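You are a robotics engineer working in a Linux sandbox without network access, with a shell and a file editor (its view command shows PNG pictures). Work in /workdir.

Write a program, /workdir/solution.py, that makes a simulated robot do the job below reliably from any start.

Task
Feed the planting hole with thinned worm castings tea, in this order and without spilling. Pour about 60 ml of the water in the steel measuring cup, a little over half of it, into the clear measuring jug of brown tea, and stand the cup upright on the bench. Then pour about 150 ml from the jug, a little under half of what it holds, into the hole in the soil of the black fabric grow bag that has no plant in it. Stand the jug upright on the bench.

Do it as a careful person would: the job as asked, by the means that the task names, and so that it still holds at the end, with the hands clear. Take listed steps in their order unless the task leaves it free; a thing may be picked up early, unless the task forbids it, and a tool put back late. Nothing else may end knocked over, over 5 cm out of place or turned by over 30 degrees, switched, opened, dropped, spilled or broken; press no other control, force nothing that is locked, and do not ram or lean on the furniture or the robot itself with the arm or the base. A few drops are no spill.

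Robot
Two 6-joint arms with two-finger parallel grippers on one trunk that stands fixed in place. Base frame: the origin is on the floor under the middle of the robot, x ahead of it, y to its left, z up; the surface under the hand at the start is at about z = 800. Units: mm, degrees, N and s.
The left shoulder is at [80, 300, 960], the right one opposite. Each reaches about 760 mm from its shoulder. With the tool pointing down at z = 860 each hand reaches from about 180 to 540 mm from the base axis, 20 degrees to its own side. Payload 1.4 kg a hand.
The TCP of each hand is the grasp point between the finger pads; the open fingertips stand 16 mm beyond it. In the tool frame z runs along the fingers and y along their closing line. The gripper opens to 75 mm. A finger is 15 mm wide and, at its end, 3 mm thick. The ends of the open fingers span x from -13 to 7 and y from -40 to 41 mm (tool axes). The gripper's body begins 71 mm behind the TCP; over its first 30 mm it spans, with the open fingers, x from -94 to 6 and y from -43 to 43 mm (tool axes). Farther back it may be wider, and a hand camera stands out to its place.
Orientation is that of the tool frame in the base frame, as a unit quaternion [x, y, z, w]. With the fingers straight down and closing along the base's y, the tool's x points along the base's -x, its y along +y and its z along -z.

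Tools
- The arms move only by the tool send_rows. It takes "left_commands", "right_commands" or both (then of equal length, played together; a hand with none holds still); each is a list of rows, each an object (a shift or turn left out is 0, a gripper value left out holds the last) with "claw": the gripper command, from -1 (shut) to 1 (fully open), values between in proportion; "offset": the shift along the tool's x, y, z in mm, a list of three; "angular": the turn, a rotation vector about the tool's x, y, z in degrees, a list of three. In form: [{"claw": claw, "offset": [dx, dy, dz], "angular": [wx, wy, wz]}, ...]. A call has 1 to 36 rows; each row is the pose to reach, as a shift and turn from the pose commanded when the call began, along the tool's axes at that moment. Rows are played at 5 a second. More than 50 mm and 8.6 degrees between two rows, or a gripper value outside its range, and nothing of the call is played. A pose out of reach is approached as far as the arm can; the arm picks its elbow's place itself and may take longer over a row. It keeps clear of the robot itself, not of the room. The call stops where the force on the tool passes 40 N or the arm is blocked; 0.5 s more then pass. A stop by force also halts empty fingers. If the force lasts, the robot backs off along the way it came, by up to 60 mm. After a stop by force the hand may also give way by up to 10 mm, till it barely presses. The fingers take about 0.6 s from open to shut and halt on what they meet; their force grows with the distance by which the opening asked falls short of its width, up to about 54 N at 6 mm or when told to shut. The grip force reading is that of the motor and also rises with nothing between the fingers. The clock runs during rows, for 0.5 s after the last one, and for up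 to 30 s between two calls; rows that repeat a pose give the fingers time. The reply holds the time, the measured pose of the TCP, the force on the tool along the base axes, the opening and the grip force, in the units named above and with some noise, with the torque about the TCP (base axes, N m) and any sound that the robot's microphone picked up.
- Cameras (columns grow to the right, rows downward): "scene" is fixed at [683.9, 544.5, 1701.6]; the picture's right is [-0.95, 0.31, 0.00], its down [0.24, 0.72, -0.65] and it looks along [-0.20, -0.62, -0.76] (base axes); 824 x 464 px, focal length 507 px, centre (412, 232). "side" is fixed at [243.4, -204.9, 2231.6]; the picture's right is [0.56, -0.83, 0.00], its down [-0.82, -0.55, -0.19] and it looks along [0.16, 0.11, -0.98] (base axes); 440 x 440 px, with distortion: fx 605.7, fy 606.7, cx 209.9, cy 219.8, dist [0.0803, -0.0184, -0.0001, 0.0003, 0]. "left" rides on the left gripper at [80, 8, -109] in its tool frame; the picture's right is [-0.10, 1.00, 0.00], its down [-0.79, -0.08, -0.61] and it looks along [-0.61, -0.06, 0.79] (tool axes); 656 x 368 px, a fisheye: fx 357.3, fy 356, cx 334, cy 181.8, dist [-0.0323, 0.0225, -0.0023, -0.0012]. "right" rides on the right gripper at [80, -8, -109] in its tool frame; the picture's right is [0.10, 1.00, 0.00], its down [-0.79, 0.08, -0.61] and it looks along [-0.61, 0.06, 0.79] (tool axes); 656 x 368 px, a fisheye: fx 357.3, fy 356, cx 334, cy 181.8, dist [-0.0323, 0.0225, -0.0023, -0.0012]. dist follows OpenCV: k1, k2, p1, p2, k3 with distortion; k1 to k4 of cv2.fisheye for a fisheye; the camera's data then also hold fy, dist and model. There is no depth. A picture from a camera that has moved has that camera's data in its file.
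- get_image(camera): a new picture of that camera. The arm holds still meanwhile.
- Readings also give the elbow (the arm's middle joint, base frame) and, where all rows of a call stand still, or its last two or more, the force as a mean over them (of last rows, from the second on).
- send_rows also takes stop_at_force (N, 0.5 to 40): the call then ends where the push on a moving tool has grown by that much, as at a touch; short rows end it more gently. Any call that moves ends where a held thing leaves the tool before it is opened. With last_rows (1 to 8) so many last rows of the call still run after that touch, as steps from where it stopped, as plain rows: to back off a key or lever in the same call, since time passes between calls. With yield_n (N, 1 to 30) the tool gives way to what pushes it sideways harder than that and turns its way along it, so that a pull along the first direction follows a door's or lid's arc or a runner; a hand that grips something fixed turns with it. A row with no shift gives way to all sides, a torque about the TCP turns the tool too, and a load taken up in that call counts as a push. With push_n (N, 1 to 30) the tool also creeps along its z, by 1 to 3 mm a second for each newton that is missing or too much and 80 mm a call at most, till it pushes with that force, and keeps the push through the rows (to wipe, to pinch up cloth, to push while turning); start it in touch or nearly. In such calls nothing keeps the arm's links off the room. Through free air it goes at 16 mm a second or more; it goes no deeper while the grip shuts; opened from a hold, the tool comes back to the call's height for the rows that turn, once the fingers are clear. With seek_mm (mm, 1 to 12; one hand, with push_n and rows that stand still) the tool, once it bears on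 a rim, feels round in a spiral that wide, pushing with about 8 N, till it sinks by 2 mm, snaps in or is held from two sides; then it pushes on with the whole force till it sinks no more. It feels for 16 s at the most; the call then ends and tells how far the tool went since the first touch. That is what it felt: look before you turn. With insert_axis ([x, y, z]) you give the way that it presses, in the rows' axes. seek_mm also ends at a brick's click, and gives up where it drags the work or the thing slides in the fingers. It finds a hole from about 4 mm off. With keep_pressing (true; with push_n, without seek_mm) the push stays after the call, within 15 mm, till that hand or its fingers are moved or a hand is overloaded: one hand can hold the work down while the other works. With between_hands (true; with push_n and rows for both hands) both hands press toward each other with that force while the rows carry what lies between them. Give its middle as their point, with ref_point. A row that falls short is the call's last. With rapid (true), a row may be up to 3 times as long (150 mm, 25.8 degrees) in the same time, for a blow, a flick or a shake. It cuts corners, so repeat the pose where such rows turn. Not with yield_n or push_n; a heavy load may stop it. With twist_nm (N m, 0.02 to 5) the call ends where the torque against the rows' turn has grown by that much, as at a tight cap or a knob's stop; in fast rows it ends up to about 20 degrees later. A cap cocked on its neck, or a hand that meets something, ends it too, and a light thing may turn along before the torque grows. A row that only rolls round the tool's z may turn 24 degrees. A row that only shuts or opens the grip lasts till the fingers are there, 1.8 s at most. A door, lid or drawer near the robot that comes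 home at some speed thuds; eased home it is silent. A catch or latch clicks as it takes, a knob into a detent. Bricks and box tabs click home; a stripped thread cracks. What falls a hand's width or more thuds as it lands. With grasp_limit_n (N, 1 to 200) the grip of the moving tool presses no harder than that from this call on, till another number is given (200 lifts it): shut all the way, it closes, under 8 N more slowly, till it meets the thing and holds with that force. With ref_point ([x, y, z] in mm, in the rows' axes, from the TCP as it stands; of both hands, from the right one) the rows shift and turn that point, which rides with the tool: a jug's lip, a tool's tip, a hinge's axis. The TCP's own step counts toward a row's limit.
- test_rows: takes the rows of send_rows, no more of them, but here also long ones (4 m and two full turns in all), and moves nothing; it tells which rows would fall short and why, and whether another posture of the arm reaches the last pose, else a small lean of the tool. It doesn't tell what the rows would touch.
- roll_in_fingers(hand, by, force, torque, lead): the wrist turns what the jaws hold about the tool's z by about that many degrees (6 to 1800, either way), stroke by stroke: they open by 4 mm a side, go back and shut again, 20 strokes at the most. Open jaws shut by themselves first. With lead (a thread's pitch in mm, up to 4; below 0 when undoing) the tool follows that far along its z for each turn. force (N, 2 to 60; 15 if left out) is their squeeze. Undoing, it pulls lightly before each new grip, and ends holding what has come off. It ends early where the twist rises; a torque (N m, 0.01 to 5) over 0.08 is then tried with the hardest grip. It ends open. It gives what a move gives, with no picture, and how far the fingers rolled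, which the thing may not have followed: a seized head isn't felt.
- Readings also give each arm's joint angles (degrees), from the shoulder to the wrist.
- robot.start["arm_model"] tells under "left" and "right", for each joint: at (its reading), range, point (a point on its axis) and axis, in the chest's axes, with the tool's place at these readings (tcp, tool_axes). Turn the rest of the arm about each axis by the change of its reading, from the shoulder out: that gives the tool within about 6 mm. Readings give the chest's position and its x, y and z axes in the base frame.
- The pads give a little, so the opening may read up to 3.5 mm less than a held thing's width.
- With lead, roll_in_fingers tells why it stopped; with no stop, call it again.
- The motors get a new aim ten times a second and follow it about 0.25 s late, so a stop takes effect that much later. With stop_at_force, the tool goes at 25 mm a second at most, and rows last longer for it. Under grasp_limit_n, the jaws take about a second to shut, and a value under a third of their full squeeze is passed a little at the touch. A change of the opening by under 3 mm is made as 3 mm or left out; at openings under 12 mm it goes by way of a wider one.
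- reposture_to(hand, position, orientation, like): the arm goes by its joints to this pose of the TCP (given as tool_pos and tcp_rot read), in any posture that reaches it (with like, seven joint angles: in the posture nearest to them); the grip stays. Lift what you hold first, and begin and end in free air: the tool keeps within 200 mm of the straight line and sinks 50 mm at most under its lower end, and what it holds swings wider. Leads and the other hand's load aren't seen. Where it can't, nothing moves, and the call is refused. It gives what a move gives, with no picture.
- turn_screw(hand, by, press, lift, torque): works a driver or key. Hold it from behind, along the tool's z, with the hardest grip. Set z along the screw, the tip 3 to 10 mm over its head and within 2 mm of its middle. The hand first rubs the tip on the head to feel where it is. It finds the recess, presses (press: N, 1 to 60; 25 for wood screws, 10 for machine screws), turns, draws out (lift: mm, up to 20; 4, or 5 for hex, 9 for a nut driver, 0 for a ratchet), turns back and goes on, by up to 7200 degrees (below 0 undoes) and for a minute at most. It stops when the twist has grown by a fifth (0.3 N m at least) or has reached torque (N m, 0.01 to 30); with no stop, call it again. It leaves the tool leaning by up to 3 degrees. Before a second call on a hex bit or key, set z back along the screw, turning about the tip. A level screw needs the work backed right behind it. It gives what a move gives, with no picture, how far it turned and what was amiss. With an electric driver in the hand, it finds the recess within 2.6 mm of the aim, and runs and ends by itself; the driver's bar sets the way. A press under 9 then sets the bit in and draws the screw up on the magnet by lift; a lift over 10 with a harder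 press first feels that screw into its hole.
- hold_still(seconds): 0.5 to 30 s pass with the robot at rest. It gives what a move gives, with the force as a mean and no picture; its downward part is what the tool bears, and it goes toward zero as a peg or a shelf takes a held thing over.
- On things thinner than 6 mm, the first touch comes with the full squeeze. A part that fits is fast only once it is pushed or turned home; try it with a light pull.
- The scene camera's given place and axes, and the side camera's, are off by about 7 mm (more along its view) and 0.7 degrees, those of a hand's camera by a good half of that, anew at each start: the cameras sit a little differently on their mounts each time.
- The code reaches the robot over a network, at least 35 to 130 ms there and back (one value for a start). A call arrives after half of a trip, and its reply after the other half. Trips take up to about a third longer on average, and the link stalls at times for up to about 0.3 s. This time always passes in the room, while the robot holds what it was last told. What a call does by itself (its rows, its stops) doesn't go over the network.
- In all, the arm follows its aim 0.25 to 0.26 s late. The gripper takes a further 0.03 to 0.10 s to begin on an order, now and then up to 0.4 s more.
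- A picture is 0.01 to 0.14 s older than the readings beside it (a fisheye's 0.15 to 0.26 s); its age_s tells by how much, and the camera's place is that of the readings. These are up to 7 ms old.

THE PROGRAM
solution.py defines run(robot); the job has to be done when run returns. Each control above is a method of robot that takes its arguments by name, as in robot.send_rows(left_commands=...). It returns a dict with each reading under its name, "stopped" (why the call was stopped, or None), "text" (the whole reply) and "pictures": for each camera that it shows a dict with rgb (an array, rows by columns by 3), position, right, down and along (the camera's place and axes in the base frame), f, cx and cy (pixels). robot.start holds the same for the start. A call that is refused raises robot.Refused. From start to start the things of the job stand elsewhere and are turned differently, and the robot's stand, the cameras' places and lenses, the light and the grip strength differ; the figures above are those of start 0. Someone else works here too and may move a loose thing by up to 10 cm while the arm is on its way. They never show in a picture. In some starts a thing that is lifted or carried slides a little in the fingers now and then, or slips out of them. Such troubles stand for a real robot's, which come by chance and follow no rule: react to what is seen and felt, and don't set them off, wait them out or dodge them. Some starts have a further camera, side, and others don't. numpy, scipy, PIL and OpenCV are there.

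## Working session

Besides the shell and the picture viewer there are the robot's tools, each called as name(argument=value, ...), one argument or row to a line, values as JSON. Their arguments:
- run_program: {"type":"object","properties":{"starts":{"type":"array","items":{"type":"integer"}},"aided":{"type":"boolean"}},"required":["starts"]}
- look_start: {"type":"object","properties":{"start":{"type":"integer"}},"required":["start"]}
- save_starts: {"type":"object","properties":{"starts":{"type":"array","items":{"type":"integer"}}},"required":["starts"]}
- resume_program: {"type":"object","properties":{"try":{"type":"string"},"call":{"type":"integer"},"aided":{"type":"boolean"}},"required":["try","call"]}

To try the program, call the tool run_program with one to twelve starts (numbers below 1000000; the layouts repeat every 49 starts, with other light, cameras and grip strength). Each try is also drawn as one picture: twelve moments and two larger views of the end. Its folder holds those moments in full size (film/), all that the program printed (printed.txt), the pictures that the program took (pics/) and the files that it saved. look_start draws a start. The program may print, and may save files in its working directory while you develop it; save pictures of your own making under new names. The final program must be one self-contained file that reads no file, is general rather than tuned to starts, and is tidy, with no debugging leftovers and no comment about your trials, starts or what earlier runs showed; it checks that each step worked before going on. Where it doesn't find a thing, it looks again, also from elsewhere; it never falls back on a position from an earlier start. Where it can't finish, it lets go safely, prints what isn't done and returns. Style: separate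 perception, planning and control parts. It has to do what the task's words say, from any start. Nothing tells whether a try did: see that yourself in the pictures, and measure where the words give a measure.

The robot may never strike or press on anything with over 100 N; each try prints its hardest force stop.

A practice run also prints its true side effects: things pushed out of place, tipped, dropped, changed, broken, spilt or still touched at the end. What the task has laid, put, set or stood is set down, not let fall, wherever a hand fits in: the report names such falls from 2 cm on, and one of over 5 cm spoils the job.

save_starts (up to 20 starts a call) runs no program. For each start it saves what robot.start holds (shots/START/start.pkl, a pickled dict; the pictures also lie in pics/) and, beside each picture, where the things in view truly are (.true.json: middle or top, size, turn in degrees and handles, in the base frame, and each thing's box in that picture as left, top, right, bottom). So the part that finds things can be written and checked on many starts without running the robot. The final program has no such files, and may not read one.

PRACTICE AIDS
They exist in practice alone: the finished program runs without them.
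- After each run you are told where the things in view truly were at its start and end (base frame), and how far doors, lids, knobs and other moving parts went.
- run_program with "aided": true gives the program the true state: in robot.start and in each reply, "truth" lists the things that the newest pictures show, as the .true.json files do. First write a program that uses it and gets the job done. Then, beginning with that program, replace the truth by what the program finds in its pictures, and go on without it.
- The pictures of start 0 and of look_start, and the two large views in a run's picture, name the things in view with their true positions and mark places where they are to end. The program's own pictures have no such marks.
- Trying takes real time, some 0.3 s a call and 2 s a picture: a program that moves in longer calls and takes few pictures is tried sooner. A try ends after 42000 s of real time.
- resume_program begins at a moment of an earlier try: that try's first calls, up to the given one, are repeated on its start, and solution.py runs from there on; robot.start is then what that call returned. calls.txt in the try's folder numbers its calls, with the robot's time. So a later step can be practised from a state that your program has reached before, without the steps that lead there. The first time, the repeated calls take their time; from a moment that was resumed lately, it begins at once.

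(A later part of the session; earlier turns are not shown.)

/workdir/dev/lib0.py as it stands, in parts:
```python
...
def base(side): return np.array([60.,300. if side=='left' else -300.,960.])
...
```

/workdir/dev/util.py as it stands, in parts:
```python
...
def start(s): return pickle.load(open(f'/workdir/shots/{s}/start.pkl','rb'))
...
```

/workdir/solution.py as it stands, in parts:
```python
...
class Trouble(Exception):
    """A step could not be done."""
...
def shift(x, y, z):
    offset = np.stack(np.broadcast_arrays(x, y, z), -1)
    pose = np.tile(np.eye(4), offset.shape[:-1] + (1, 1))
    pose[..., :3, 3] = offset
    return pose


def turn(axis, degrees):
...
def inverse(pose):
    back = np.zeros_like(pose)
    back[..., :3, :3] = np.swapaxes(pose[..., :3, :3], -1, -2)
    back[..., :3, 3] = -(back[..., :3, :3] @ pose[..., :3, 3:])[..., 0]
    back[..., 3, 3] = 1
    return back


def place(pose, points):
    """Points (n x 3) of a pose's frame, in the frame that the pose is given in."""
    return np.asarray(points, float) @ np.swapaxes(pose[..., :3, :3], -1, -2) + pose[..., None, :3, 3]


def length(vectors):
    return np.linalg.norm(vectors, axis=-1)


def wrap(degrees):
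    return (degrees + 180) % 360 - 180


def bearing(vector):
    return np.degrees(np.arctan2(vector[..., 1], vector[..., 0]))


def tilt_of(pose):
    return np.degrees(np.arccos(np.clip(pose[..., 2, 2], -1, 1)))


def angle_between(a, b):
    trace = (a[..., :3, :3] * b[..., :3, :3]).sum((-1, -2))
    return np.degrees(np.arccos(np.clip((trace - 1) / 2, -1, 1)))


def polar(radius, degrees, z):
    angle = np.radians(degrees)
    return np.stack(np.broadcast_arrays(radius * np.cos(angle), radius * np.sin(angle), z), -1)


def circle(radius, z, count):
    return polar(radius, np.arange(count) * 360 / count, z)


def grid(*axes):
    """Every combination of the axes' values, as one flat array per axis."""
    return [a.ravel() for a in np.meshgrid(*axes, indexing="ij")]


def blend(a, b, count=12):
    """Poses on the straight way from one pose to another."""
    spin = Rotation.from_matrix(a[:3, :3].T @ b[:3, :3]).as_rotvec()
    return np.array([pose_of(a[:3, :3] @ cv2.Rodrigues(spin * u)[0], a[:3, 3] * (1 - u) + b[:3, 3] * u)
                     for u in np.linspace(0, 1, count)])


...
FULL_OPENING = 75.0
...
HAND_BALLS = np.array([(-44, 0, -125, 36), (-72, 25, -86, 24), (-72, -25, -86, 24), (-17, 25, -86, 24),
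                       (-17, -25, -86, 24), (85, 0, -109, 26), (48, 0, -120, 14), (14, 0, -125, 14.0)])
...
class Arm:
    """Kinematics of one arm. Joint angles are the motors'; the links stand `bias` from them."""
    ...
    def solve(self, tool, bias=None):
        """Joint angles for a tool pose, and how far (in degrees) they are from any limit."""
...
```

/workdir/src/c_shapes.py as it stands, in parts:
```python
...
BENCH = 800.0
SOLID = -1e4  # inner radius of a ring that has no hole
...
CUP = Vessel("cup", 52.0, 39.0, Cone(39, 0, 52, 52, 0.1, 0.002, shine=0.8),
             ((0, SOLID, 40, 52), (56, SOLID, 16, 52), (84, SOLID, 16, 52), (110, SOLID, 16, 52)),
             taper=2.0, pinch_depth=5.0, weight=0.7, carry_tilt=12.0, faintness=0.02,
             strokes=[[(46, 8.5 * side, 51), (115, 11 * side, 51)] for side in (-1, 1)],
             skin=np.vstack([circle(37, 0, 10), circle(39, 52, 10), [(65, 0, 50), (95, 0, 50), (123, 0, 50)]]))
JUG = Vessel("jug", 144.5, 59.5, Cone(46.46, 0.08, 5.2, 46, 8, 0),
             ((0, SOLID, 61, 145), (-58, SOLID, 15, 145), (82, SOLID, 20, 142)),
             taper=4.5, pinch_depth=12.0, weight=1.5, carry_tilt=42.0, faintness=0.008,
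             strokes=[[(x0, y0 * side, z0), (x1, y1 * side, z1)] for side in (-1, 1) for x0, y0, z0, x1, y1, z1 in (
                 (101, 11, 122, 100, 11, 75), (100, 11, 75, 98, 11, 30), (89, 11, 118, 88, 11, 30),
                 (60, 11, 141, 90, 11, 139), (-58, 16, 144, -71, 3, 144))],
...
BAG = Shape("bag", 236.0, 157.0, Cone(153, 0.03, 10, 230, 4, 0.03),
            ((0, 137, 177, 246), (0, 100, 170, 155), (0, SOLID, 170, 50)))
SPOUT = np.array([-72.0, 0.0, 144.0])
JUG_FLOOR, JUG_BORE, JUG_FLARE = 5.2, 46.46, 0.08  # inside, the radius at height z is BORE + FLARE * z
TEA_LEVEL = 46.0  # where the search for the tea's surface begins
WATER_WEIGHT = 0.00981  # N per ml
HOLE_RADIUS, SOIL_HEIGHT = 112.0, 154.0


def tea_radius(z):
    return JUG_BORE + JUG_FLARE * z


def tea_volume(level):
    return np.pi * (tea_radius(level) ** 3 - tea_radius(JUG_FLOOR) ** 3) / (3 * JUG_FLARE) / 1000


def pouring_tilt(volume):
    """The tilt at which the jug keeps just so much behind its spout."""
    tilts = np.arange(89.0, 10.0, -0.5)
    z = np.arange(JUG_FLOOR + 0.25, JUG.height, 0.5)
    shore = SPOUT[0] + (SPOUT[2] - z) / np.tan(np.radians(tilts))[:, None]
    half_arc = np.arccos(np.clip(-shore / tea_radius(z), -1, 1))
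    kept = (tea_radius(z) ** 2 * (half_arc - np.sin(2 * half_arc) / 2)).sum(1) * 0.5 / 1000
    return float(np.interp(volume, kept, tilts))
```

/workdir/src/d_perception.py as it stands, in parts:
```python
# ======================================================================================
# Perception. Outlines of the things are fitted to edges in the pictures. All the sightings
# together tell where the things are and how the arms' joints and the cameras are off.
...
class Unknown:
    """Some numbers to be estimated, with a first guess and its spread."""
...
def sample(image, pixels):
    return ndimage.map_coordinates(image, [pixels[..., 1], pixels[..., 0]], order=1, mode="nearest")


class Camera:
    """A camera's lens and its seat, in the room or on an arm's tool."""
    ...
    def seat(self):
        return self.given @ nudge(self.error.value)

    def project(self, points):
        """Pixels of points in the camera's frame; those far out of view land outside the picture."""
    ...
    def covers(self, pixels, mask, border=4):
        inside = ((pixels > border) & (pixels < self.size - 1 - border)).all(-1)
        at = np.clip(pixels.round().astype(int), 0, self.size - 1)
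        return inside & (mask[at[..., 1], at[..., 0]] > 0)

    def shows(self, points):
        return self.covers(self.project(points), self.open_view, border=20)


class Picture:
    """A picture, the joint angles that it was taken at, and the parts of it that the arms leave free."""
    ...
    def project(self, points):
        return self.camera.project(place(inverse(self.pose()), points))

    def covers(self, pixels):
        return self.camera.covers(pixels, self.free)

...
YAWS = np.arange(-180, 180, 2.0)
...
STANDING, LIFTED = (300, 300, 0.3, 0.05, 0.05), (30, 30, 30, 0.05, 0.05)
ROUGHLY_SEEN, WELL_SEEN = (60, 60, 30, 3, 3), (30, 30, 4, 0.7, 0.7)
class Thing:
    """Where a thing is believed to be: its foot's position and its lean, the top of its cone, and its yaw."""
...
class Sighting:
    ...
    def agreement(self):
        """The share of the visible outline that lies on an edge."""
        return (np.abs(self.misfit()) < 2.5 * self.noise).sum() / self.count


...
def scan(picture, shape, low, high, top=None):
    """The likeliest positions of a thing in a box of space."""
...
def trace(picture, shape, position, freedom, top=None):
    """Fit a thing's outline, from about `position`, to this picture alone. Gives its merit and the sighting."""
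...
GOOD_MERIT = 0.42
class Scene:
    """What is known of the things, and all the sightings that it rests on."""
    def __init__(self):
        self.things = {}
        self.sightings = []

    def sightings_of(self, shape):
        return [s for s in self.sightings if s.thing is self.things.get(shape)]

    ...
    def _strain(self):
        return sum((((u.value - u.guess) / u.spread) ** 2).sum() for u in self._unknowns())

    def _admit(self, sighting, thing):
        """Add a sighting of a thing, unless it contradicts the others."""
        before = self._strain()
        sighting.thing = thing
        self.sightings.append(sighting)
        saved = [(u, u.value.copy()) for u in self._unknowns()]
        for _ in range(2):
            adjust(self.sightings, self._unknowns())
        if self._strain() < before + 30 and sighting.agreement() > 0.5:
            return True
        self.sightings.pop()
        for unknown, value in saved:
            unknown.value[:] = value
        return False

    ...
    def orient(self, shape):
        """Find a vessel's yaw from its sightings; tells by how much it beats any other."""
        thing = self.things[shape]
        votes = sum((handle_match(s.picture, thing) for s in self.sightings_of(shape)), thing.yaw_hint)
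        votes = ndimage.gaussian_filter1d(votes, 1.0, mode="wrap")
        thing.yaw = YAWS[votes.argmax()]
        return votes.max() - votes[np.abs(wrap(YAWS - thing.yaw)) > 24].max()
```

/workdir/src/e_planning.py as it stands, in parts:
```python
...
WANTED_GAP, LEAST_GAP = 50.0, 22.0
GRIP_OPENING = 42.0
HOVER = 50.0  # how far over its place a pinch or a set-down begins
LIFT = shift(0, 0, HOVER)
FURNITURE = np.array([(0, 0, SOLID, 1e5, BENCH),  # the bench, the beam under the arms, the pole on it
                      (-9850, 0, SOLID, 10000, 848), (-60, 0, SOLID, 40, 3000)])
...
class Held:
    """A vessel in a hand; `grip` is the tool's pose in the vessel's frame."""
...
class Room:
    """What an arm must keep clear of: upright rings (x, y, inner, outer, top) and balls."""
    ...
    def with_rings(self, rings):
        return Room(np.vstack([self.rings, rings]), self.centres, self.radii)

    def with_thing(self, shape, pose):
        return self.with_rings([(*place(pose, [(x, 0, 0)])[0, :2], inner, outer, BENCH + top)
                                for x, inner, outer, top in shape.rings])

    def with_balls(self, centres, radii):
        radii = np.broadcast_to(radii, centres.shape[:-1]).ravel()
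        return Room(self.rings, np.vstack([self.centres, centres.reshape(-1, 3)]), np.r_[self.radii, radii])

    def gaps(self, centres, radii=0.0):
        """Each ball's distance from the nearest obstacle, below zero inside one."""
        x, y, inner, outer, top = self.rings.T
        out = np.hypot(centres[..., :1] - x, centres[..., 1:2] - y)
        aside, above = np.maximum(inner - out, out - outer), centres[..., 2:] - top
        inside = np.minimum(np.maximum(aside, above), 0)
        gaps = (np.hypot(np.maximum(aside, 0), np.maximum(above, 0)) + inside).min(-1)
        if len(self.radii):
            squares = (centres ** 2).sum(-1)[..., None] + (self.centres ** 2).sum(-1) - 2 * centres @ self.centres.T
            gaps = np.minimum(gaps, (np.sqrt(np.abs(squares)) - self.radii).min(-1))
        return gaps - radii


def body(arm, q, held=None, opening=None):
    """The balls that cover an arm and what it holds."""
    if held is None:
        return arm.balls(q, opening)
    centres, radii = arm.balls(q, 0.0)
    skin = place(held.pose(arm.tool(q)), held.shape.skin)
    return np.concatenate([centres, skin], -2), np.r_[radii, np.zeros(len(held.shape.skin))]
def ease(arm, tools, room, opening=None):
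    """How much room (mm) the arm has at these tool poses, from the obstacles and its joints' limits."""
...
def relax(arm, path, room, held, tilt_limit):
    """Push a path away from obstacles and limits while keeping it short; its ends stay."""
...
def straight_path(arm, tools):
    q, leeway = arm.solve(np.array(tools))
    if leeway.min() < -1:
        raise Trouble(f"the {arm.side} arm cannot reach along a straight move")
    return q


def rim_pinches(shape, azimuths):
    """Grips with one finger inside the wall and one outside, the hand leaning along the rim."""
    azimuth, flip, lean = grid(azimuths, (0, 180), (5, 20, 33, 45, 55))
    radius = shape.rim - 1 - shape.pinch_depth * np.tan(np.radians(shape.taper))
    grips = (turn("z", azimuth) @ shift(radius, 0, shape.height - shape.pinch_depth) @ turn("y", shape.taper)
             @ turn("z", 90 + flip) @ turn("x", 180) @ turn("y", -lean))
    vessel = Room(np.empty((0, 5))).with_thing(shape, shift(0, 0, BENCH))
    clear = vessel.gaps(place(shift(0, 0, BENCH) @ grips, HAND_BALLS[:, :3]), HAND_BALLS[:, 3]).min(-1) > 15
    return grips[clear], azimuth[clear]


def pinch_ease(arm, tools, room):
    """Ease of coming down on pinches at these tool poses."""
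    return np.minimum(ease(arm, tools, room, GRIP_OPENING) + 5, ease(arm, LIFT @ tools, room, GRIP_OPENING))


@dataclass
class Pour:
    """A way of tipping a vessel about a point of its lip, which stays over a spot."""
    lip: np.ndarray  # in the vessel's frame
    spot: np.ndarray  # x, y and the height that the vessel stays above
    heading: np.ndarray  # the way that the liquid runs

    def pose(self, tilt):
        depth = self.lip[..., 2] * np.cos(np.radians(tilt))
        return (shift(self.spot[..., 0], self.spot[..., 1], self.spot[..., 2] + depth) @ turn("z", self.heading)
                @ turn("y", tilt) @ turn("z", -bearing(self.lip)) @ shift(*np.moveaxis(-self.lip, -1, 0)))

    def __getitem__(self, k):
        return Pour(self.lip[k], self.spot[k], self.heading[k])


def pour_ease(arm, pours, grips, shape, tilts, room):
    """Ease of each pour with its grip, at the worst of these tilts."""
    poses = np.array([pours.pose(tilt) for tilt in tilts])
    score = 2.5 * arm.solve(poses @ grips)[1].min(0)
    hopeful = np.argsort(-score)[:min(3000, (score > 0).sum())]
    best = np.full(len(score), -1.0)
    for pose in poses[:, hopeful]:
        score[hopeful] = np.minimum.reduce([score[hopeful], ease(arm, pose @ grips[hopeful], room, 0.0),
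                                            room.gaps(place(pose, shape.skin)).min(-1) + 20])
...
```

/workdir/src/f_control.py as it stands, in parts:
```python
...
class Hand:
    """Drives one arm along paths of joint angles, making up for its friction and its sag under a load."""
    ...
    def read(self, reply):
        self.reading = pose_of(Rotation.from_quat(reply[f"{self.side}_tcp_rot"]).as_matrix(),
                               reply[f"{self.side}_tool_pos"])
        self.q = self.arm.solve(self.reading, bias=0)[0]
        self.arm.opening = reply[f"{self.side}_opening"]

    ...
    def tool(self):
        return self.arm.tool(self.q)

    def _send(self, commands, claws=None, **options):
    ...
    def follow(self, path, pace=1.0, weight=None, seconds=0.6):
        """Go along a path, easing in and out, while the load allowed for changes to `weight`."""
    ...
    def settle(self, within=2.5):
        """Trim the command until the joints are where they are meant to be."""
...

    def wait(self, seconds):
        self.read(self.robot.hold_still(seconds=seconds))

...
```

```bash
cd /workdir && python3 - <<'E'
s=open('src/d_perception.py').read()
s=s.replace("before + 30","before + 50")
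s=s.replace('''        self.things = {}
        self.sightings = []
''','''        self.things = {}
        self.sightings = []
        self.pictures = []
''')
s+='''    def put(self, shape, pose):
        """Note that a hand has stood a vessel at this pose."""
        thing = Thing(shape, (*pose[:2, 3], BENCH), top=self.things[shape].top)
        thing.yaw = bearing(pose[:3, 0])
        thing.yaw_hint = 0.5 * np.exp(-0.5 * (wrap(YAWS - thing.yaw) / 10) ** 2)
        self.things[shape] = thing

    def bare(self, points):
        """Which points at the bench's height have shown as bare bench, or have had a vessel on them."""
        points = points * [1, 1, 0] + [0, 0, BENCH]
        bare = np.zeros(points.shape[:-1], bool)
        for picture in self.pictures:
            pixels = picture.project(points)
            colour = np.stack([sample(picture.rgb[..., k], pixels) for k in range(3)], -1)
            bare |= picture.covers(pixels) & (colour.min(-1) > 0.6) & (np.ptp(colour, axis=-1) < 0.15)
        for thing in {s.thing for s in self.sightings if s.thing.shape is not BAG}:
            bare |= length(points - thing.position) < thing.shape.rim + 15
        return bare

    def gauge(self, picture, position, level, freedom):
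        """The jug's tea in a picture, fitted from about this position and level; or None."""
        top = Unknown([level], JUG.cone.top_spread)
        starts = [position] + scan(picture, JUG, position - [40, 40, 0], position + [40, 40, 0], top)[:2]
        merit, sighting = max((trace(picture, JUG, start, freedom, top) for start in starts), key=lambda pair: pair[0])
        return sighting if merit > GOOD_MERIT else None


'''
s=s.replace("        return votes.max() - votes[np.abs(wrap(YAWS - thing.yaw)) > 24].max()\n\n\n","        return votes.max() - votes[np.abs(wrap(YAWS - thing.yaw)) > 24].max()\n\n")
open('src/d_perception.py','w').write(s)

s=open('src/c_shapes.py').read()
a=s.index('JUG_FLOOR, JUG_BORE');b=s.index('def pouring_tilt')
s=s[:a]+'''WATER_WEIGHT = 0.00981  # N per ml


def tea_radius(z):
    return JUG.cone.radius + JUG.cone.flare * z


def tea_volume(level):
    return np.pi * (tea_radius(level) ** 3 - tea_radius(JUG.cone.floor) ** 3) / (3 * JUG.cone.flare) / 1000


def tea_level(volume):
    levels = np.arange(JUG.height)
    return float(np.interp(volume, tea_volume(levels), levels))


'''+s[b:].replace('JUG_FLOOR','JUG.cone.floor')
open('src/c_shapes.py','w').write(s)

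s=open('src/e_planning.py').read()
s=s.replace('''        return gaps - radii

''','''        return gaps - radii

    def sight(self, eyes, targets):
        """How far the lines from each eye to the targets stay from any obstacle, short of their ends."""
        parts = np.linspace(0.1, 0.85, 12)[:, None, None]
        lines = eyes[:, None, None] + parts * (targets - eyes[:, None, None])
        return self.gaps(lines).min((1, 2))

''')
a=s.index('def rim_pinches');
s=s[:a]+'''def rim_pinches(shape, azimuths):
    """Grips with one finger inside the wall and one outside, the hand leaning along the rim."""
    azimuth, flip, lean = grid(np.outer((-1, 1), azimuths).ravel(), (0, 180), (5, 20, 33, 45, 55))
    radius = shape.rim - 1 - shape.pinch_depth * np.tan(np.radians(shape.taper))
    grips = (turn("z", azimuth) @ shift(radius, 0, shape.height - shape.pinch_depth) @ turn("y", shape.taper)
             @ turn("z", 90 + flip) @ turn("x", 180) @ turn("y", -lean))
    vessel = Room(FURNITURE[:1]).with_thing(shape, shift(0, 0, BENCH))
    return grips[vessel.gaps(place(shift(0, 0, BENCH) @ grips, HAND_BALLS[:, :3]), HAND_BALLS[:, 3]).min(-1) > 15]


CUP_GRIPS = rim_pinches(CUP, (50, 70, 90, 110, 130, 150, 170))
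JUG_GRIPS = rim_pinches(JUG, (45, 60, 75, 90, 110, 130))  # clear of the handle and the spout
AMPLE = 50.0  # more ease than this gains nothing


def pinch_ease(arm, tools, room):
    """Ease of coming down to these tool poses; the fingers may come nearer to the bench than to other things."""
    room = Room(room.rings - np.outer(room.rings[:, 4] == BENCH, (0, 0, 0, 0, 25)), room.centres, room.radii)
    return np.minimum(ease(arm, tools, room, GRIP_OPENING), ease(arm, LIFT @ tools, room, GRIP_OPENING)).clip(max=AMPLE)


@dataclass
class Pour:
    """A way of tipping a vessel about a point of its lip, which stays over a spot; or a stack of such ways."""
    lip: np.ndarray  # in the vessel's frame
    spot: np.ndarray  # x, y and the height that the vessel stays above
    heading: np.ndarray  # the way that the liquid runs

    def pose(self, tilt):
        depth = self.lip[..., 2] * np.cos(np.radians(tilt))
        return (shift(self.spot[..., 0], self.spot[..., 1], self.spot[..., 2] + depth) @ turn("z", self.heading)
                @ turn("y", tilt) @ turn("z", -bearing(self.lip)) @ shift(*np.moveaxis(-self.lip, -1, 0)))

    def __getitem__(self, k):
        return Pour(self.lip[k], self.spot[k], self.heading[k])


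def pour_ease(arm, pours, grips, shape, tilts, room):
    """Ease of each pour with its grip, at the worst of these tilts."""
    poses = np.array([pours.pose(tilt) for tilt in tilts])
    score = np.minimum(2.5 * arm.solve(poses @ grips)[1].min(0), AMPLE)
    for pose in poses:
        live = score > 0
        score[live] = np.minimum.reduce([score[live], ease(arm, pose[live] @ grips[live], room, 0.0),
                                         room.gaps(place(pose[live], shape.skin)).min(-1) + 20])
    return score


CUP_TILTS, JUG_TILTS = (12, 30, 50, 72), (40, 55, 68, 80)


def cup_pours(arm, grips, jug, room):
    """Ways of pouring from the cup into the jug: each one's grip (by number), the pours and their worth."""
    number, aside, heading = grid(np.arange(len(grips)), (90, 130, 180, 230, 270), np.arange(0, 360, 20))
    azimuth = bearing(grips[number, :3, 3]) + aside
    keep = np.abs(wrap(azimuth)) >= 60  # not over the handle
    number, azimuth, heading = number[keep], azimuth[keep], heading[keep]
    pours = Pour(polar(CUP.rim, azimuth, CUP.height), jug[:3, 3] + polar(0, heading, JUG.height + 28), heading)
    return number, pours, pour_ease(arm, pours, grips[number], CUP, CUP_TILTS, room)


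def jug_pours(arm, grips, bag, room):
    """Ways of pouring from the jug into the hole, as for the cup. Low, central and with little twist is best."""
    number, heading, nearer, height = grid(np.arange(len(grips)), np.arange(0, 360, 15), (0, 30), (205, 235, 265))
    spot = bag[:3, 3] + polar(nearer, bearing(arm.base - bag[:3, 3]), height) - polar(15, heading, 0)
    pours = Pour(np.tile(SPOUT, (len(number), 1)), spot, heading)
    twist = np.abs(bearing(grips[number, :3, 3])) - 45
    worth = pour_ease(arm, pours, grips[number], JUG, JUG_TILTS, room)
    return number, pours, worth - nearer / 5 - (height - 205) / 12 - twist / 4


def best_per_grip(number, worth, count):
    best = np.full(count, -np.inf)
    np.maximum.at(best, number, worth)
    return best


def stands(shape, room, bare, front):
    """Poses in which a vessel can stand: on bare bench, no nearer than `front`, and clear of all else."""
    x, y, yaw = grid(np.arange(front, 650, 30), np.arange(-480, 120, 30), np.arange(0, 360, 20))
    poses = shift(x, y, BENCH) @ turn("z", yaw)
    poses = poses[bare(place(poses[::18], np.vstack([circle(r, 0, 10) for r in (20, 45, shape.rim + 25)]))).mean(-1)
                  .repeat(18) > 0.95]
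    upper = Room(room.rings[1:], room.centres, room.radii)
    clear = np.concatenate([upper.gaps(place(part, shape.skin)).min(-1) for part in np.array_split(poses, 8)])
    return poses[clear > 40]


def handover(giver, taker, jug, spots, grips, worth, room):
    """Where the giver should stand the jug so that the taker can pour with one of its grips: score, pose, grip."""
    spots = spots[length(spots[:, :2, 3] - taker.base[:2]) < 680]
    taking = np.minimum(pinch_ease(taker, spots[:, None] @ grips, room), worth).max(1)
    burden = length(spots[:, :3, 3] - jug[:3, 3]) / 40 + angle_between(spots, jug) / 20
    hopeful = np.argsort(burden - taking)[:400]
    lifting = pinch_ease(giver, jug @ JUG_GRIPS, room)
    holds, lifting = JUG_GRIPS[lifting > 0], lifting[lifting > 0]
    giving = np.minimum(pinch_ease(giver, spots[hopeful, None] @ holds, room), lifting)
    score = np.minimum(giving, taking[hopeful, None]) - burden[hopeful, None] + giving / 10
    if not score.size:
        return -np.inf, None, None
    spot, hold = np.unravel_index(score.argmax(), score.shape)
    return score.max(), spots[hopeful[spot]], holds[hold]


def viewpoints(arm, camera, targets, room, distance, elevation, count=12000):
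    """Joint angles from which a hand's camera has a free view of the targets (points), and their ease."""
    rng = np.random.default_rng(0)
    far, up = rng.uniform(*distance, count), rng.uniform(*elevation, count)
    aimed = (shift(*targets.mean(0)) @ turn("z", rng.uniform(0, 360, count)) @ turn("y", 90 + up) @ shift(0, 0, -far)
             @ turn("z", rng.uniform(-10, 190, count))
             @ turn("x", rng.uniform(-22, 5, count)) @ turn("y", rng.uniform(-15, 15, count)))
    aimed = aimed[camera.shows(place(inverse(aimed), targets)).all(-1)]
    tools = aimed @ inverse(camera.seat())
    score = ease(arm, tools, room, FULL_OPENING)
    keep = np.flatnonzero(score > 30)[:600]
    keep = keep[room.sight(aimed[keep, :3, 3], targets[::3]) > 8]
    return arm.solve(tools[keep])[0], score[keep].clip(max=70)


'''
open('src/e_planning.py','w').write(s)
E
cat > src/g_job.py <<'E'
# ======================================================================================
# The job
# ======================================================================================

WATER_WANTED, TEA_WANTED = 60.0, 150.0
CUP_FILL = 110.0  # about; it only sets the allowance for the cup's weight
PARKED = np.array([10.0, -35, 90, 70, 0, 0])
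SEARCH_SPOTS = [(430, -170), (560, -200), (400, -350), (400, 0), (580, -380), (580, 0), (500, 220)]
CLOSE_VIEW, LEVEL_VIEW = ((270, 430), (50, 80)), ((330, 520), (24, 40))  # distances and elevations
CARRY, CREEP = 0.6, 0.25  # paces


class Job:
    def __init__(self, robot):
        self.robot = robot
        self.left, self.right = Hand(robot, Arm("left")), Hand(robot, Arm("right"))
        self.hands = {"left": self.left, "right": self.right}
        self.cameras = {name: Camera(name, data, self.hands[name].arm, self.hands[name].reading)
                        if name in self.hands else Camera(name, data)
                        for name, data in robot.start["pictures"].items()}
        self.fixed = [name for name in self.cameras if name not in self.hands]
        self.scene = Scene()
        self.views = {"left": [], "right": []}
        self.front = None

    # ---- Moving

    def other(self, hand):
        return self.left if hand is self.right else self.right

    def pose(self, shape):
        return self.scene.things[shape].pose()

    def room(self, hand=None, without=()):
        """The obstacles for a hand; with no hand, those apart from the arms."""
        room, things = Room(), self.scene.things
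        lifted = [h.held.shape for h in self.hands.values() if h.held]
        for shape in (BAG, CUP, JUG):
            if shape not in things:  # it might be anywhere
                room = room.with_rings([(0, 0, SOLID, 1e5, BENCH + shape.height + 1)])
            elif shape not in lifted and shape not in without:
                room = room.with_thing(shape, things[shape].pose())
        if things:  # what stands behind the things is not known
            back = max(thing.position[0] for thing in things.values())
            room = room.with_rings([(1e4 + back + 150, 0, SOLID, 1e4, BENCH + 160),
                                    (1e4 + back + 260, 0, SOLID, 1e4, 3000)])
        if hand is not None:
            other = self.other(hand)
            room = room.with_balls(*body(other.arm, other.q, other.held))
        return room

    def try_move(self, hand, goal):
        path = plan_path(hand.arm, hand.aim, goal, self.room(hand), hand.held)
        if path is not None:
            hand.follow(path, CARRY if hand.held else 1.0)
        return path is not None

    def move(self, hand, goal):
        if not self.try_move(hand, goal):
            self.park(self.other(hand))
            if not self.try_move(hand, goal):
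                raise Trouble(f"no free way for the {hand.side} arm")

    def slide(self, hand, tool, pace=CREEP, **options):
        hand.follow(straight_path(hand.arm, blend(hand.arm.tool(hand.aim), tool)), pace, **options)

    def rise(self, hand, height):
        """Go straight up, as far as the arm can without coming nearer to anything."""
        q, leeway = hand.arm.solve(shift(0, 0, np.arange(0, height + 1, 10)) @ hand.arm.tool(hand.aim))
        gaps = self.room(hand).gaps(*hand.arm.balls(q)).min(-1)
        hand.follow(q[np.logical_and.accumulate((leeway > min(3, leeway[0] - 1))
                                                & (gaps > min(LEAST_GAP, gaps[0] - 3)))], 0.5)

    def park(self, hand):
        if hand.held is None:
            self.try_move(hand, PARKED * [-hand.arm.sign, 1, 1, 1, 1, 1])

    # ---- Looking

    def snap(self, name, reply=None):
        data = (reply or self.robot.get_image(camera=name))["pictures"][name]
        balls = [hand.arm.balls(hand.q) for hand in self.hands.values()]
        q = self.hands[name].q if name in self.hands else None
        picture = Picture(self.cameras[name], data["rgb"], q, *(np.concatenate(part) for part in zip(*balls)))
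        self.scene.pictures.append(picture)
        return picture

    def landmarks(self, shape):
        """Points of a thing that a look at it should take in."""
        if shape is CUP:
            return place(self.pose(CUP), np.vstack([circle(45, CUP.height, 6), [(105, 0, CUP.height)]]))
        return place(self.pose(JUG), np.vstack([circle(55, 5, 4), circle(55, 60, 4), [(0, 0, JUG.height)]]))

    def aim_camera(self, hand, targets, view, room, fresh=True):
        """Bring a hand's camera to a free view of the targets, if `fresh` one unlike its earlier views."""
        if hand.arm.opening < FULL_OPENING - 5:
            hand.grip(FULL_OPENING)
        q, score = viewpoints(hand.arm, self.cameras[hand.side], targets, room, *view)
        score = score - length(q - hand.q) / 6 - np.abs(q[:, 5]) / 8
        if fresh and self.views[hand.side]:
            score += length(q[:, None] - self.views[hand.side][-3:]).min(1).clip(max=60)
        for best in np.argsort(-score)[:3]:
            if self.try_move(hand, q[best]):
                self.views[hand.side].append(q[best])
                hand.wait(0.6)
                return True
        return False

    def look(self, hand, shapes, targets=None):
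        """Look at standing vessels from a new place; gives those that showed."""
        if targets is None:
            targets = np.vstack([self.landmarks(shape) for shape in shapes])
        room = self.room(hand)
        for (near, far), elevation in (CLOSE_VIEW, ((400, 600), (35, 70))):
            if self.aim_camera(hand, targets, ((near, far), elevation), Room(room.rings, room.centres, room.radii)):
                picture = self.snap(hand.side)
                return [shape for shape in shapes if self.scene.look_for(picture, shape)]
        return []

    def search(self, shape):
        """Look over the bench, spot by spot, until a thing shows."""
        for x, y in SEARCH_SPOTS:
            hand = self.right if y < 100 else self.left
            others = [s for s in (JUG,) if s is not shape and s in self.scene.things and not self.other(hand).held]
            if hand.held is None and shape in self.look(hand, others + [shape], circle(70, BENCH + 40, 6) + (x, y, 0)):
                return
        raise Trouble(f"the {shape.name} was not found")

    def locate(self, hand, shape):
        """Look at a vessel until its position and yaw are sure."""
        for _ in range(6):
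            if not self.look(hand, [shape]) and not self.look(hand, [shape]):
                self.search(shape)
            if len(self.scene.sightings_of(shape)) >= 2 and self.scene.orient(shape) > 0.3:
                return
        raise Trouble(f"the {shape.name}'s handle was not made out")

    def survey(self):
        """Find the three things, and learn from looks at them how each arm is off."""
        for name in self.fixed:
            picture = self.snap(name, self.robot.start)
            for shape in (BAG, JUG):
                self.scene.look_for(picture, shape)
        for hand in (self.right, self.left):
            self.rise(hand, 110)
            self.park(hand)
        for name in self.fixed:
            picture = self.snap(name)
            for shape in (BAG, JUG):
                self.scene.look_for(picture, shape)
        for shape in (BAG, JUG, CUP):
            if shape not in self.scene.things:
                self.search(shape)
        self.scene.orient(CUP)
        for hand in (self.right, self.left):
            for _ in range(3):
                self.look(hand, [JUG, CUP])
                self.scene.orient(CUP)
            self.park(hand)
        for shape in (CUP, JUG):
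            if len(self.scene.sightings_of(shape)) < 3 or self.scene.orient(shape) < 0.4:
                self.locate(self.right, shape)
        self.front = min(self.pose(BAG)[0, 3] - BAG.rim + 40, self.pose(CUP)[0, 3] + 40)

    # ---- Taking and setting down

    def still_there(self, hand, shape, pose):
        """Whether a vessel shows where it was, to the hand's own camera or another."""
        watchers = [hand.side, self.other(hand).side]
        for name in watchers if shape is CUP else watchers[::-1] + self.fixed:
            if self.scene.look_for(self.snap(name), shape):
                return length(self.pose(shape)[:3, 3] - pose[:3, 3]) < 12
        return False

    def watch(self, hand, shape, poses, grip, view):
        """Have the other hand's camera watch a vessel, out of the way of a hand that goes through these poses."""
        watcher = self.other(hand)
        q = hand.arm.solve(np.array(poses) @ grip)[0]
        room = self.room(watcher, [shape]).with_balls(*hand.arm.balls(q, GRIP_OPENING))
        targets = self.landmarks(shape)[:-1]
        return self.aim_camera(watcher, np.vstack([targets, targets + (0, 0, HOVER)]), view, room, fresh=False)

    def take(self, hand, shape, choose_grip, volume):
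        """Pinch a vessel by its rim and lift it just clear of the bench."""
        for _ in range(5):
            pose, grip = self.pose(shape), choose_grip()
            self.park(hand)
            self.watch(hand, shape, [pose, LIFT @ pose], grip, LEVEL_VIEW if shape is JUG else CLOSE_VIEW)
            hand.grip(GRIP_OPENING)
            self.move(hand, hand.arm.solve(LIFT @ pose @ grip)[0])
            hand.settle()
            if self.still_there(hand, shape, pose):
                pose = self.pose(shape)
                self.slide(hand, LIFT @ pose @ grip)
                self.slide(hand, pose @ grip)
                hand.settle(1.5)
                hand.grip(0, rows=12)
                hand.held = Held(shape, grip)
                self.slide(hand, LIFT @ pose @ grip, weight=shape.weight + WATER_WEIGHT * volume, seconds=4)
                return pose
            self.park(self.other(hand))
            self.locate(hand, shape)
        raise Trouble(f"the {shape.name} could not be taken")

    def set_down(self, hand, pose):
        """Stand the held vessel at a pose, let go, and draw the hand up."""
        held = hand.held
        self.move(hand, hand.arm.solve(LIFT @ pose @ held.grip)[0])
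        hand.settle()
        self.slide(hand, shift(0, 0, 12) @ pose @ held.grip)
        hand.settle(1.5)
        self.slide(hand, shift(0, 0, -8) @ pose @ held.grip, weight=0.0, seconds=4)
        self.scene.put(held.shape, held.pose(hand.tool))
        hand.relax()
        hand.held = None
        hand.grip(GRIP_OPENING, rows=10)
        self.slide(hand, LIFT @ hand.tool, 0.4)

    def free_stands(self, shape, room):
        return stands(shape, room, self.scene.bare, self.front + shape.rim - CUP.rim)

    # ---- Pouring

    def tip(self, hand, pour, start, end, rate, weight=None):
        """Tip the held vessel about its lip, at `rate` degrees a second."""
        tools = pour.pose(np.linspace(start, end, 12)) @ hand.held.grip
        hand.follow(straight_path(hand.arm, tools), weight=weight, seconds=abs(end - start) / rate)

    def reach_pour(self, hand, pours, worth, tilt):
        """The best of the pours to whose start there is a free way, and that way."""
        starts = hand.arm.solve(pours.pose(tilt) @ hand.held.grip)[0]
        for best in np.argsort(length(starts - hand.q) / 20 - worth)[:8]:
            if worth[best] > 0 and plan_path(hand.arm, hand.aim, starts[best], self.room(), hand.held) is not None:
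                return pours[best]
        raise Trouble(f"no way to pour from the {hand.held.shape.name}")

    def read_level(self, hand, position, volume, freedom):
        """The volume of tea that a hand's camera sees in the jug at about this position, and where it is."""
        sighting = self.scene.gauge(self.snap(hand.side), position, tea_level(volume), freedom)
        if sighting is None:
            return None, position
        return tea_volume(sighting.thing.top.value[0]), sighting.thing.position

    def cup_grip(self):
        arm, room = self.right.arm, self.room()
        taking = pinch_ease(arm, self.pose(CUP) @ CUP_GRIPS, self.room(without=[CUP]))
        grips, taking = CUP_GRIPS[taking > 0], taking[taking > 0]
        if not len(grips):
            raise Trouble("the cup is out of reach")
        number, _, worth = cup_pours(arm, grips, self.pose(JUG), self.room(without=[CUP]))
        roll = np.abs(arm.solve(self.pose(CUP) @ grips)[0][:, 5])
        return grips[np.argmax(np.minimum(taking, best_per_grip(number, worth, len(grips))) - roll / 15)]

    def thin_tea(self):
        """Pour water from the held cup into the jug while the other hand's camera reads the level."""
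        hand, watcher = self.right, self.left
        self.look(watcher, [JUG])
        _, pours, worth = cup_pours(hand.arm, hand.held.grip[None], self.pose(JUG), self.room())
        pour = self.reach_pour(hand, pours, worth, CUP_TILTS[0])
        poses = pour.pose(np.array(CUP_TILTS, float))
        q = hand.arm.solve(poses @ hand.held.grip)[0]
        room = self.room(watcher, [JUG]).with_balls(*body(hand.arm, q, hand.held))
        if not self.aim_camera(watcher, self.landmarks(JUG)[:-1], LEVEL_VIEW, room, fresh=False):
            raise Trouble("no view of the tea's level")
        self.move(hand, q[0])
        hand.settle()
        jug = self.scene.things[JUG]
        before, position = self.read_level(watcher, jug.position, tea_volume(jug.top.value[0]), WELL_SEEN)
        added, tilt, step = 0.0, CUP_TILTS[0], 12
        while added < WATER_WANTED - 3 and tilt < CUP_TILTS[-1]:
            self.tip(hand, pour, tilt, tilt + step, 4, CUP.weight + WATER_WEIGHT * (CUP_FILL - added))
            tilt += step
            hand.wait(1.5)
            added = self.read_level(watcher, position, before + added, WELL_SEEN)[0] - before
            self.note("cup", tilt, tilt_of(hand.held.pose(hand.tool)), added)
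            step = np.clip((WATER_WANTED - added) / 3.5, 1, 5)
        self.tip(hand, pour, tilt, CUP_TILTS[0], 15)
        hand.wait(1)
        added = self.read_level(watcher, position, before + added, WELL_SEEN)[0] - before
        volume = tea_volume(jug.top.value[0]) + added
        self.scene.put(JUG, jug.pose())
        self.scene.things[JUG].top = Unknown([tea_level(volume)], 2)
        return added

    def pouring_grips(self):
        """The left hand's grips on the jug that it can pour with, and their worth."""
        number, _, worth = jug_pours(self.left.arm, JUG_GRIPS, self.pose(BAG), self.room(without=[JUG, CUP]))
        worth = best_per_grip(number, worth, len(JUG_GRIPS))
        good = worth > max(worth.max() - 15, 0)
        if not good.any():
            raise Trouble("the hole is out of reach")
        return JUG_GRIPS[good], worth[good]

    def plan_jug(self, without=()):
        """The pose at which the left hand is to take the jug, its grip, and the right hand's if that must bring it."""
        room, jug = self.room(without=[JUG, *without]), self.pose(JUG)
        grips, worth = self.pouring_grips()
        pose, carrying_grip = jug, None
        direct = np.minimum(pinch_ease(self.left.arm, jug @ grips, room), worth).max()
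        if direct < 30:
            score, *brought = handover(self.right.arm, self.left.arm, jug, self.free_stands(JUG, room), grips, worth, room)
            if score > direct:
                pose, carrying_grip = brought
        taking = np.minimum(pinch_ease(self.left.arm, pose @ grips, room), worth)
        if taking.max() < 0:
            raise Trouble("the jug is out of reach")
        return pose, grips[(taking + worth / 4).argmax()], carrying_grip

    def stand_cup(self, origin):
        """Stand the cup near where it was, out of the way of the work with the jug."""
        hand, jug = self.right, self.pose(JUG)
        self.park(self.left)
        pose, left_grip, right_grip = self.plan_jug()
        way = blend(jug, pose, 5)
        room = self.room(hand).with_balls(place(way, JUG.skin[::2]), 10.0)
        room = room.with_balls(*self.left.arm.balls(self.left.arm.solve(pose @ left_grip)[0], GRIP_OPENING))
        if right_grip is not None:
            room = room.with_balls(*hand.arm.balls(hand.arm.solve(way[::2] @ right_grip)[0], GRIP_OPENING))
        poses = self.free_stands(CUP, room)
        score = (pinch_ease(hand.arm, poses @ hand.held.grip, self.room(hand))
                 - length(poses[:, :3, 3] - origin[:3, 3]) / 10 - angle_between(poses, origin) / 8)
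        self.set_down(hand, poses[score.argmax()] if len(poses) else origin)

    def fetch_jug(self):
        """Get the jug into the left hand, by way of the right one if need be; gives where it was taken from."""
        self.locate(self.right, CUP)
        self.locate(self.right, JUG)
        volume = tea_volume(self.scene.things[JUG].top.value[0])
        if self.plan_jug()[2] is not None:
            plans = []

            def carrying_grip():
                plans.append(self.plan_jug())
                return plans[-1][2]
            self.take(self.right, JUG, carrying_grip, volume)
            self.park(self.left)
            self.set_down(self.right, plans[-1][0])
            self.park(self.right)
            self.locate(self.left, JUG)
        self.park(self.right)
        return self.take(self.left, JUG, lambda: self.plan_jug()[1], volume)

    def feed(self, stand):
        """Pour from the held jug into the hole, reading the level over the bench between pours."""
        hand, watcher = self.left, self.right
        rest = hand.aim
        volume = tea_volume(self.scene.things[JUG].top.value[0])
        _, pours, worth = jug_pours(hand.arm, hand.held.grip[None], self.pose(BAG), self.room())
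        pour = self.reach_pour(hand, pours, worth, JUG_TILTS[0])
        hand.settle()
        hand.wait(2)
        before, position = self.read_level(watcher, hand.held.pose(hand.tool)[:3, 3], volume, LIFTED)
        poured, offset = 0.0, 0.0
        self.note("jug", volume, before, pour, hand.held.grip[:3, 3])
        for aim in (0.6 * TEA_WANTED, TEA_WANTED, TEA_WANTED, TEA_WANTED):
            if poured > TEA_WANTED - 10:
                break
            wanted = pouring_tilt(volume - aim) + offset
            weight = JUG.weight + WATER_WEIGHT * (volume - aim)
            self.move(hand, hand.arm.solve(pour.pose(JUG_TILTS[0]) @ hand.held.grip)[0])
            hand.settle()
            tilt = pouring_tilt(volume - poured) + offset - 6
            self.tip(hand, pour, JUG_TILTS[0], tilt, 8)
            hand.settle()
            self.tip(hand, pour, tilt, wanted - 1.5, 2.5, weight)
            tilt = wanted - 1.5
            for _ in range(4):
                hand.wait(1)
                short = wanted - tilt_of(hand.held.pose(hand.tool))
                if short < 0.2:
                    break
                self.tip(hand, pour, tilt, tilt + 0.8 * short, 2)
                tilt += 0.8 * short
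            hand.wait(3)
            reached = tilt_of(hand.held.pose(hand.tool))
            self.note("pouring", wanted, tilt, reached)
            self.tip(hand, pour, tilt, JUG_TILTS[0], 10)
            self.move(hand, rest)
            hand.settle()
            hand.wait(2)
            now = before - self.read_level(watcher, position, volume - poured, LIFTED)[0]
            offset = reached - pouring_tilt(volume - max(now, poured))
            poured = now
            self.note("poured", poured, offset)
        return poured

    def note(self, *words):
        pass

    def do(self):
        self.survey()
        origin = self.take(self.right, CUP, self.cup_grip, CUP_FILL)
        print(f"added {self.thin_tea():.0f} ml of water to the tea")
        self.stand_cup(origin)
        stand = self.fetch_jug()
        print(f"poured {self.feed(stand):.0f} ml of tea into the hole")
        self.set_down(self.left, stand)
        for hand in self.hands.values():
            self.park(hand)


def run(robot):
    Job(robot).do()
E
python3 - <<'E'
s=open('/workdir/src/f_control.py').read()
s=s.replace('''    def wait(self, seconds):''','''    def relax(self):
        """Command the joints to where they are, so that the arm stops pushing."""
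        commands = np.linspace(self.arm.solve(self.sent, bias=0)[0], self.q, 6)[1:]
        self.aim, self.weight, self.slack, self.trim = self.q, 0.0, np.zeros(6), np.zeros(6)
        self._send(self.arm.tool(commands, bias=0))

    def wait(self, seconds):''')
open('/workdir/src/f_control.py','w').write(s)
E
cat > dev/hooks.py <<'E'


# ---------------- dev hooks (not part of the final program)
import pickle, time, traceback, functools
np.set_printoptions(precision=1, suppress=True, linewidth=200)
LOG, OUT, STATE = [], [], {"t": 0, "truth": {}}
def say(*w):
    OUT.append(f"{STATE['t']:6.1f} " + " ".join(f"{x:.1f}" if isinstance(x, float) else str(x) for x in w))
class Spy:
    def __init__(s, r): s.r, s.start, s.Refused = r, r.start, r.Refused; s.see(r.start)
    def see(s, rep):
        STATE["t"] = rep.get("time", STATE["t"])
        for t in rep.get("truth") or []: STATE["truth"][t["name"]] = t
        odd = [(k, rep[k]) for k in rep if "reach" in k or "sound" in k or "short" in k or (k == "stopped" and rep[k])]
        if odd: say("!!", odd)
        return rep
    def __getattr__(s, n): return lambda **k: s.see(getattr(s.r, n)(**k))
def tr(shape):
    t = STATE["truth"].get({"cup": "measuring cup", "jug": "measuring jug", "bag": "open grow bag"}[shape.name])
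    return t and f"TRUE {t['centre']} yaw {t['yaw']} tilt {t['tilt']} foot {t['foot_top_z'][0]}"
def traced(cls, name, after=None):
    f = getattr(cls, name)
    @functools.wraps(f)
    def g(self, *a, **k):
        t0 = time.process_time(); r = f(self, *a, **k)
        say(name, *[getattr(x, "side", None) or getattr(x, "name", None) or "" for x in a], after(self, r, *a) if after else "", f"({time.process_time() - t0:.0f}s)")
        return r
    setattr(cls, name, g)
def thing_text(sc, sh):
    t = sc.things.get(sh)
    return t and f"{t.position[:2]} mid {place(t.pose(), [({'cup': 43.5, 'jug': 15.1, 'bag': 0}[sh.name], 0, 0)])[0, :2]} yaw {t.yaw:.0f} top {t.top.value[0]:.1f} n{len(sc.sightings_of(sh))} strain {sc._strain():.0f} {tr(sh) or ''}"
_snap = Job.snap
def snap(self, name, reply=None):
    class Keep:
        def get_image(s, camera):
            s.rep = robot.get_image(camera=camera); return s.rep
    robot = self.robot; k = Keep(); self.robot = k
    try: p = _snap(self, name, reply)
    finally: self.robot = robot
    p.index = len(LOG)
    LOG.append(dict(cam=name, tag=f"{STATE['t']:.0f}s", pic=dict((reply or k.rep)["pictures"][name]), q={s: h.q for s, h in self.hands.items()},
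                    opening={s: h.arm.opening for s, h in self.hands.items()}, pose=p.pose(), truth=dict(STATE["truth"])))
    return p
Job.snap = snap
Job.note = lambda self, *w: say(*w, *[tr(h.held.shape) or "" for h in self.hands.values() if h.held])
_look_for = Scene.look_for
def look_for(self, p, sh):
    old = self.things.get(sh); r = _look_for(self, p, sh)
    say("  pic", p.index, p.camera.name, sh.name, "MISS" if not r else ("NEW " if self.things[sh] is not old else "") + thing_text(self, sh)); return r
Scene.look_for = look_for
traced(Scene, "orient", lambda s, r, sh: f"{s.things[sh].yaw:.0f} margin {r:.2f}")
traced(Scene, "gauge", lambda s, r, p, *a: f"pic {p.index} " + ("MISS" if r is None else f"{tea_volume(r.thing.top.value[0]):.1f} ml {r.thing.stand.value} agree {r.agreement():.2f} vis {r.visible:.2f}"))
traced(Hand, "grip", lambda s, r, *a: f"{s.side} {s.arm.opening} {tr(CUP) or ''} {tr(JUG) or ''}")
traced(Job, "take", lambda s, r, h, sh, *a: f"grip az {bearing(h.held.grip[:3, 3]):.0f} lean {180 - tilt_of(h.held.grip):.0f} q {h.q} err {h.aim - h.q} {tr(sh) or ''}")
traced(Job, "set_down", lambda s, r, h, p: f"{p[:2, 3]} yaw {bearing(p[:3, 0]):.0f}")
traced(Job, "plan_jug", lambda s, r, *a: f"{r[0][:2, 3]} yaw {bearing(r[0][:3, 0]):.0f} carry {r[2] is not None}")
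_plan_path = plan_path
def plan_path(arm, a, b, room, held=None):
    r = _plan_path(arm, a, b, room, held)
    if r is None: say("  NO PATH", arm.side, a, b)
    return r
_run = run
def run(robot):
    try: _run(Spy(robot))
    except BaseException: say(traceback.format_exc()); print(traceback.format_exc()[-600:])
    finally:
        open("trace.txt", "w").write("\n".join(OUT)); pickle.dump(LOG, open("log.pkl", "wb"))
E
cat > dev/build.sh <<'E'
#!/bin/sh
cd /workdir; if [ "$1" = final ]; then cat src/[a-z]_*.py > solution.py; else cat src/[a-z]_*.py dev/hooks.py > solution.py; fi
python3 -c "import ast;ast.parse(open('solution.py').read())"
E
chmod +x dev/build.sh; dev/build.sh
```

```text
(no output)
```

run_program(
  starts=[20],
  aided=true,
)

```text
start 20: the program ran to its end; ended at 250 s after 118 calls; force stops 0; side effects: spilled 9 ml or g; something was spilt; picture: runs/011_start20/film.png
truly, at the start (base frame, mm): measuring cup middle [382.0, -230.0, 826.0], turned -104.0 degrees; measuring jug middle [590.0, -189.0, 872.0], turned -80.0 degrees; potting bench top [810.0, -40.0, 800.0], turned -90.0 degrees; open grow bag middle [550.0, 221.0, 877.0], turned -90.0 degrees; grow bag rim middle [550.0, 220.0, 993.0]; potting scoop middle [685.0, -520.0, 821.0], turned -28.0 degrees; plant label middle [620.0, -665.0, 801.0], turned -75.0 degrees; mycorrhizae pouch middle [809.0, -122.0, 854.0], turned -121.0 degrees
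truly, at the end (base frame, mm): measuring cup middle [426.0, -254.0, 826.0], turned -104.0 degrees; measuring jug middle [511.0, -114.0, 872.0], turned -79.0 degrees; potting bench top [810.0, -40.0, 800.0], turned -90.0 degrees; open grow bag middle [550.0, 221.0, 877.0], turned -90.0 degrees
added 57 ml of water to the tea
Traceback (most recent call last):
  File "solution.py", line 1501, in run
    try: _run(Spy(robot))
         ~~~~^^^^^^^^^^^^
  File "solution.py", line 1437, in run
    Job(robot).do()
    ~~~~~~~~~~~~~^^
  File "solution.py", line 1429, in do
    stand = self.fetch_jug()
  File "solution.py", line 1373, in fetch_jug
    self.locate(self.left, JUG)
    ~~~~~~~~~~~^^^^^^^^^^^^^^^^
  File "solution.py", line 1170, in locate
    raise Trouble(f"the {shape.name}'s handle was not made out")
<run_path>.Trouble: the jug's handle was not made out
```

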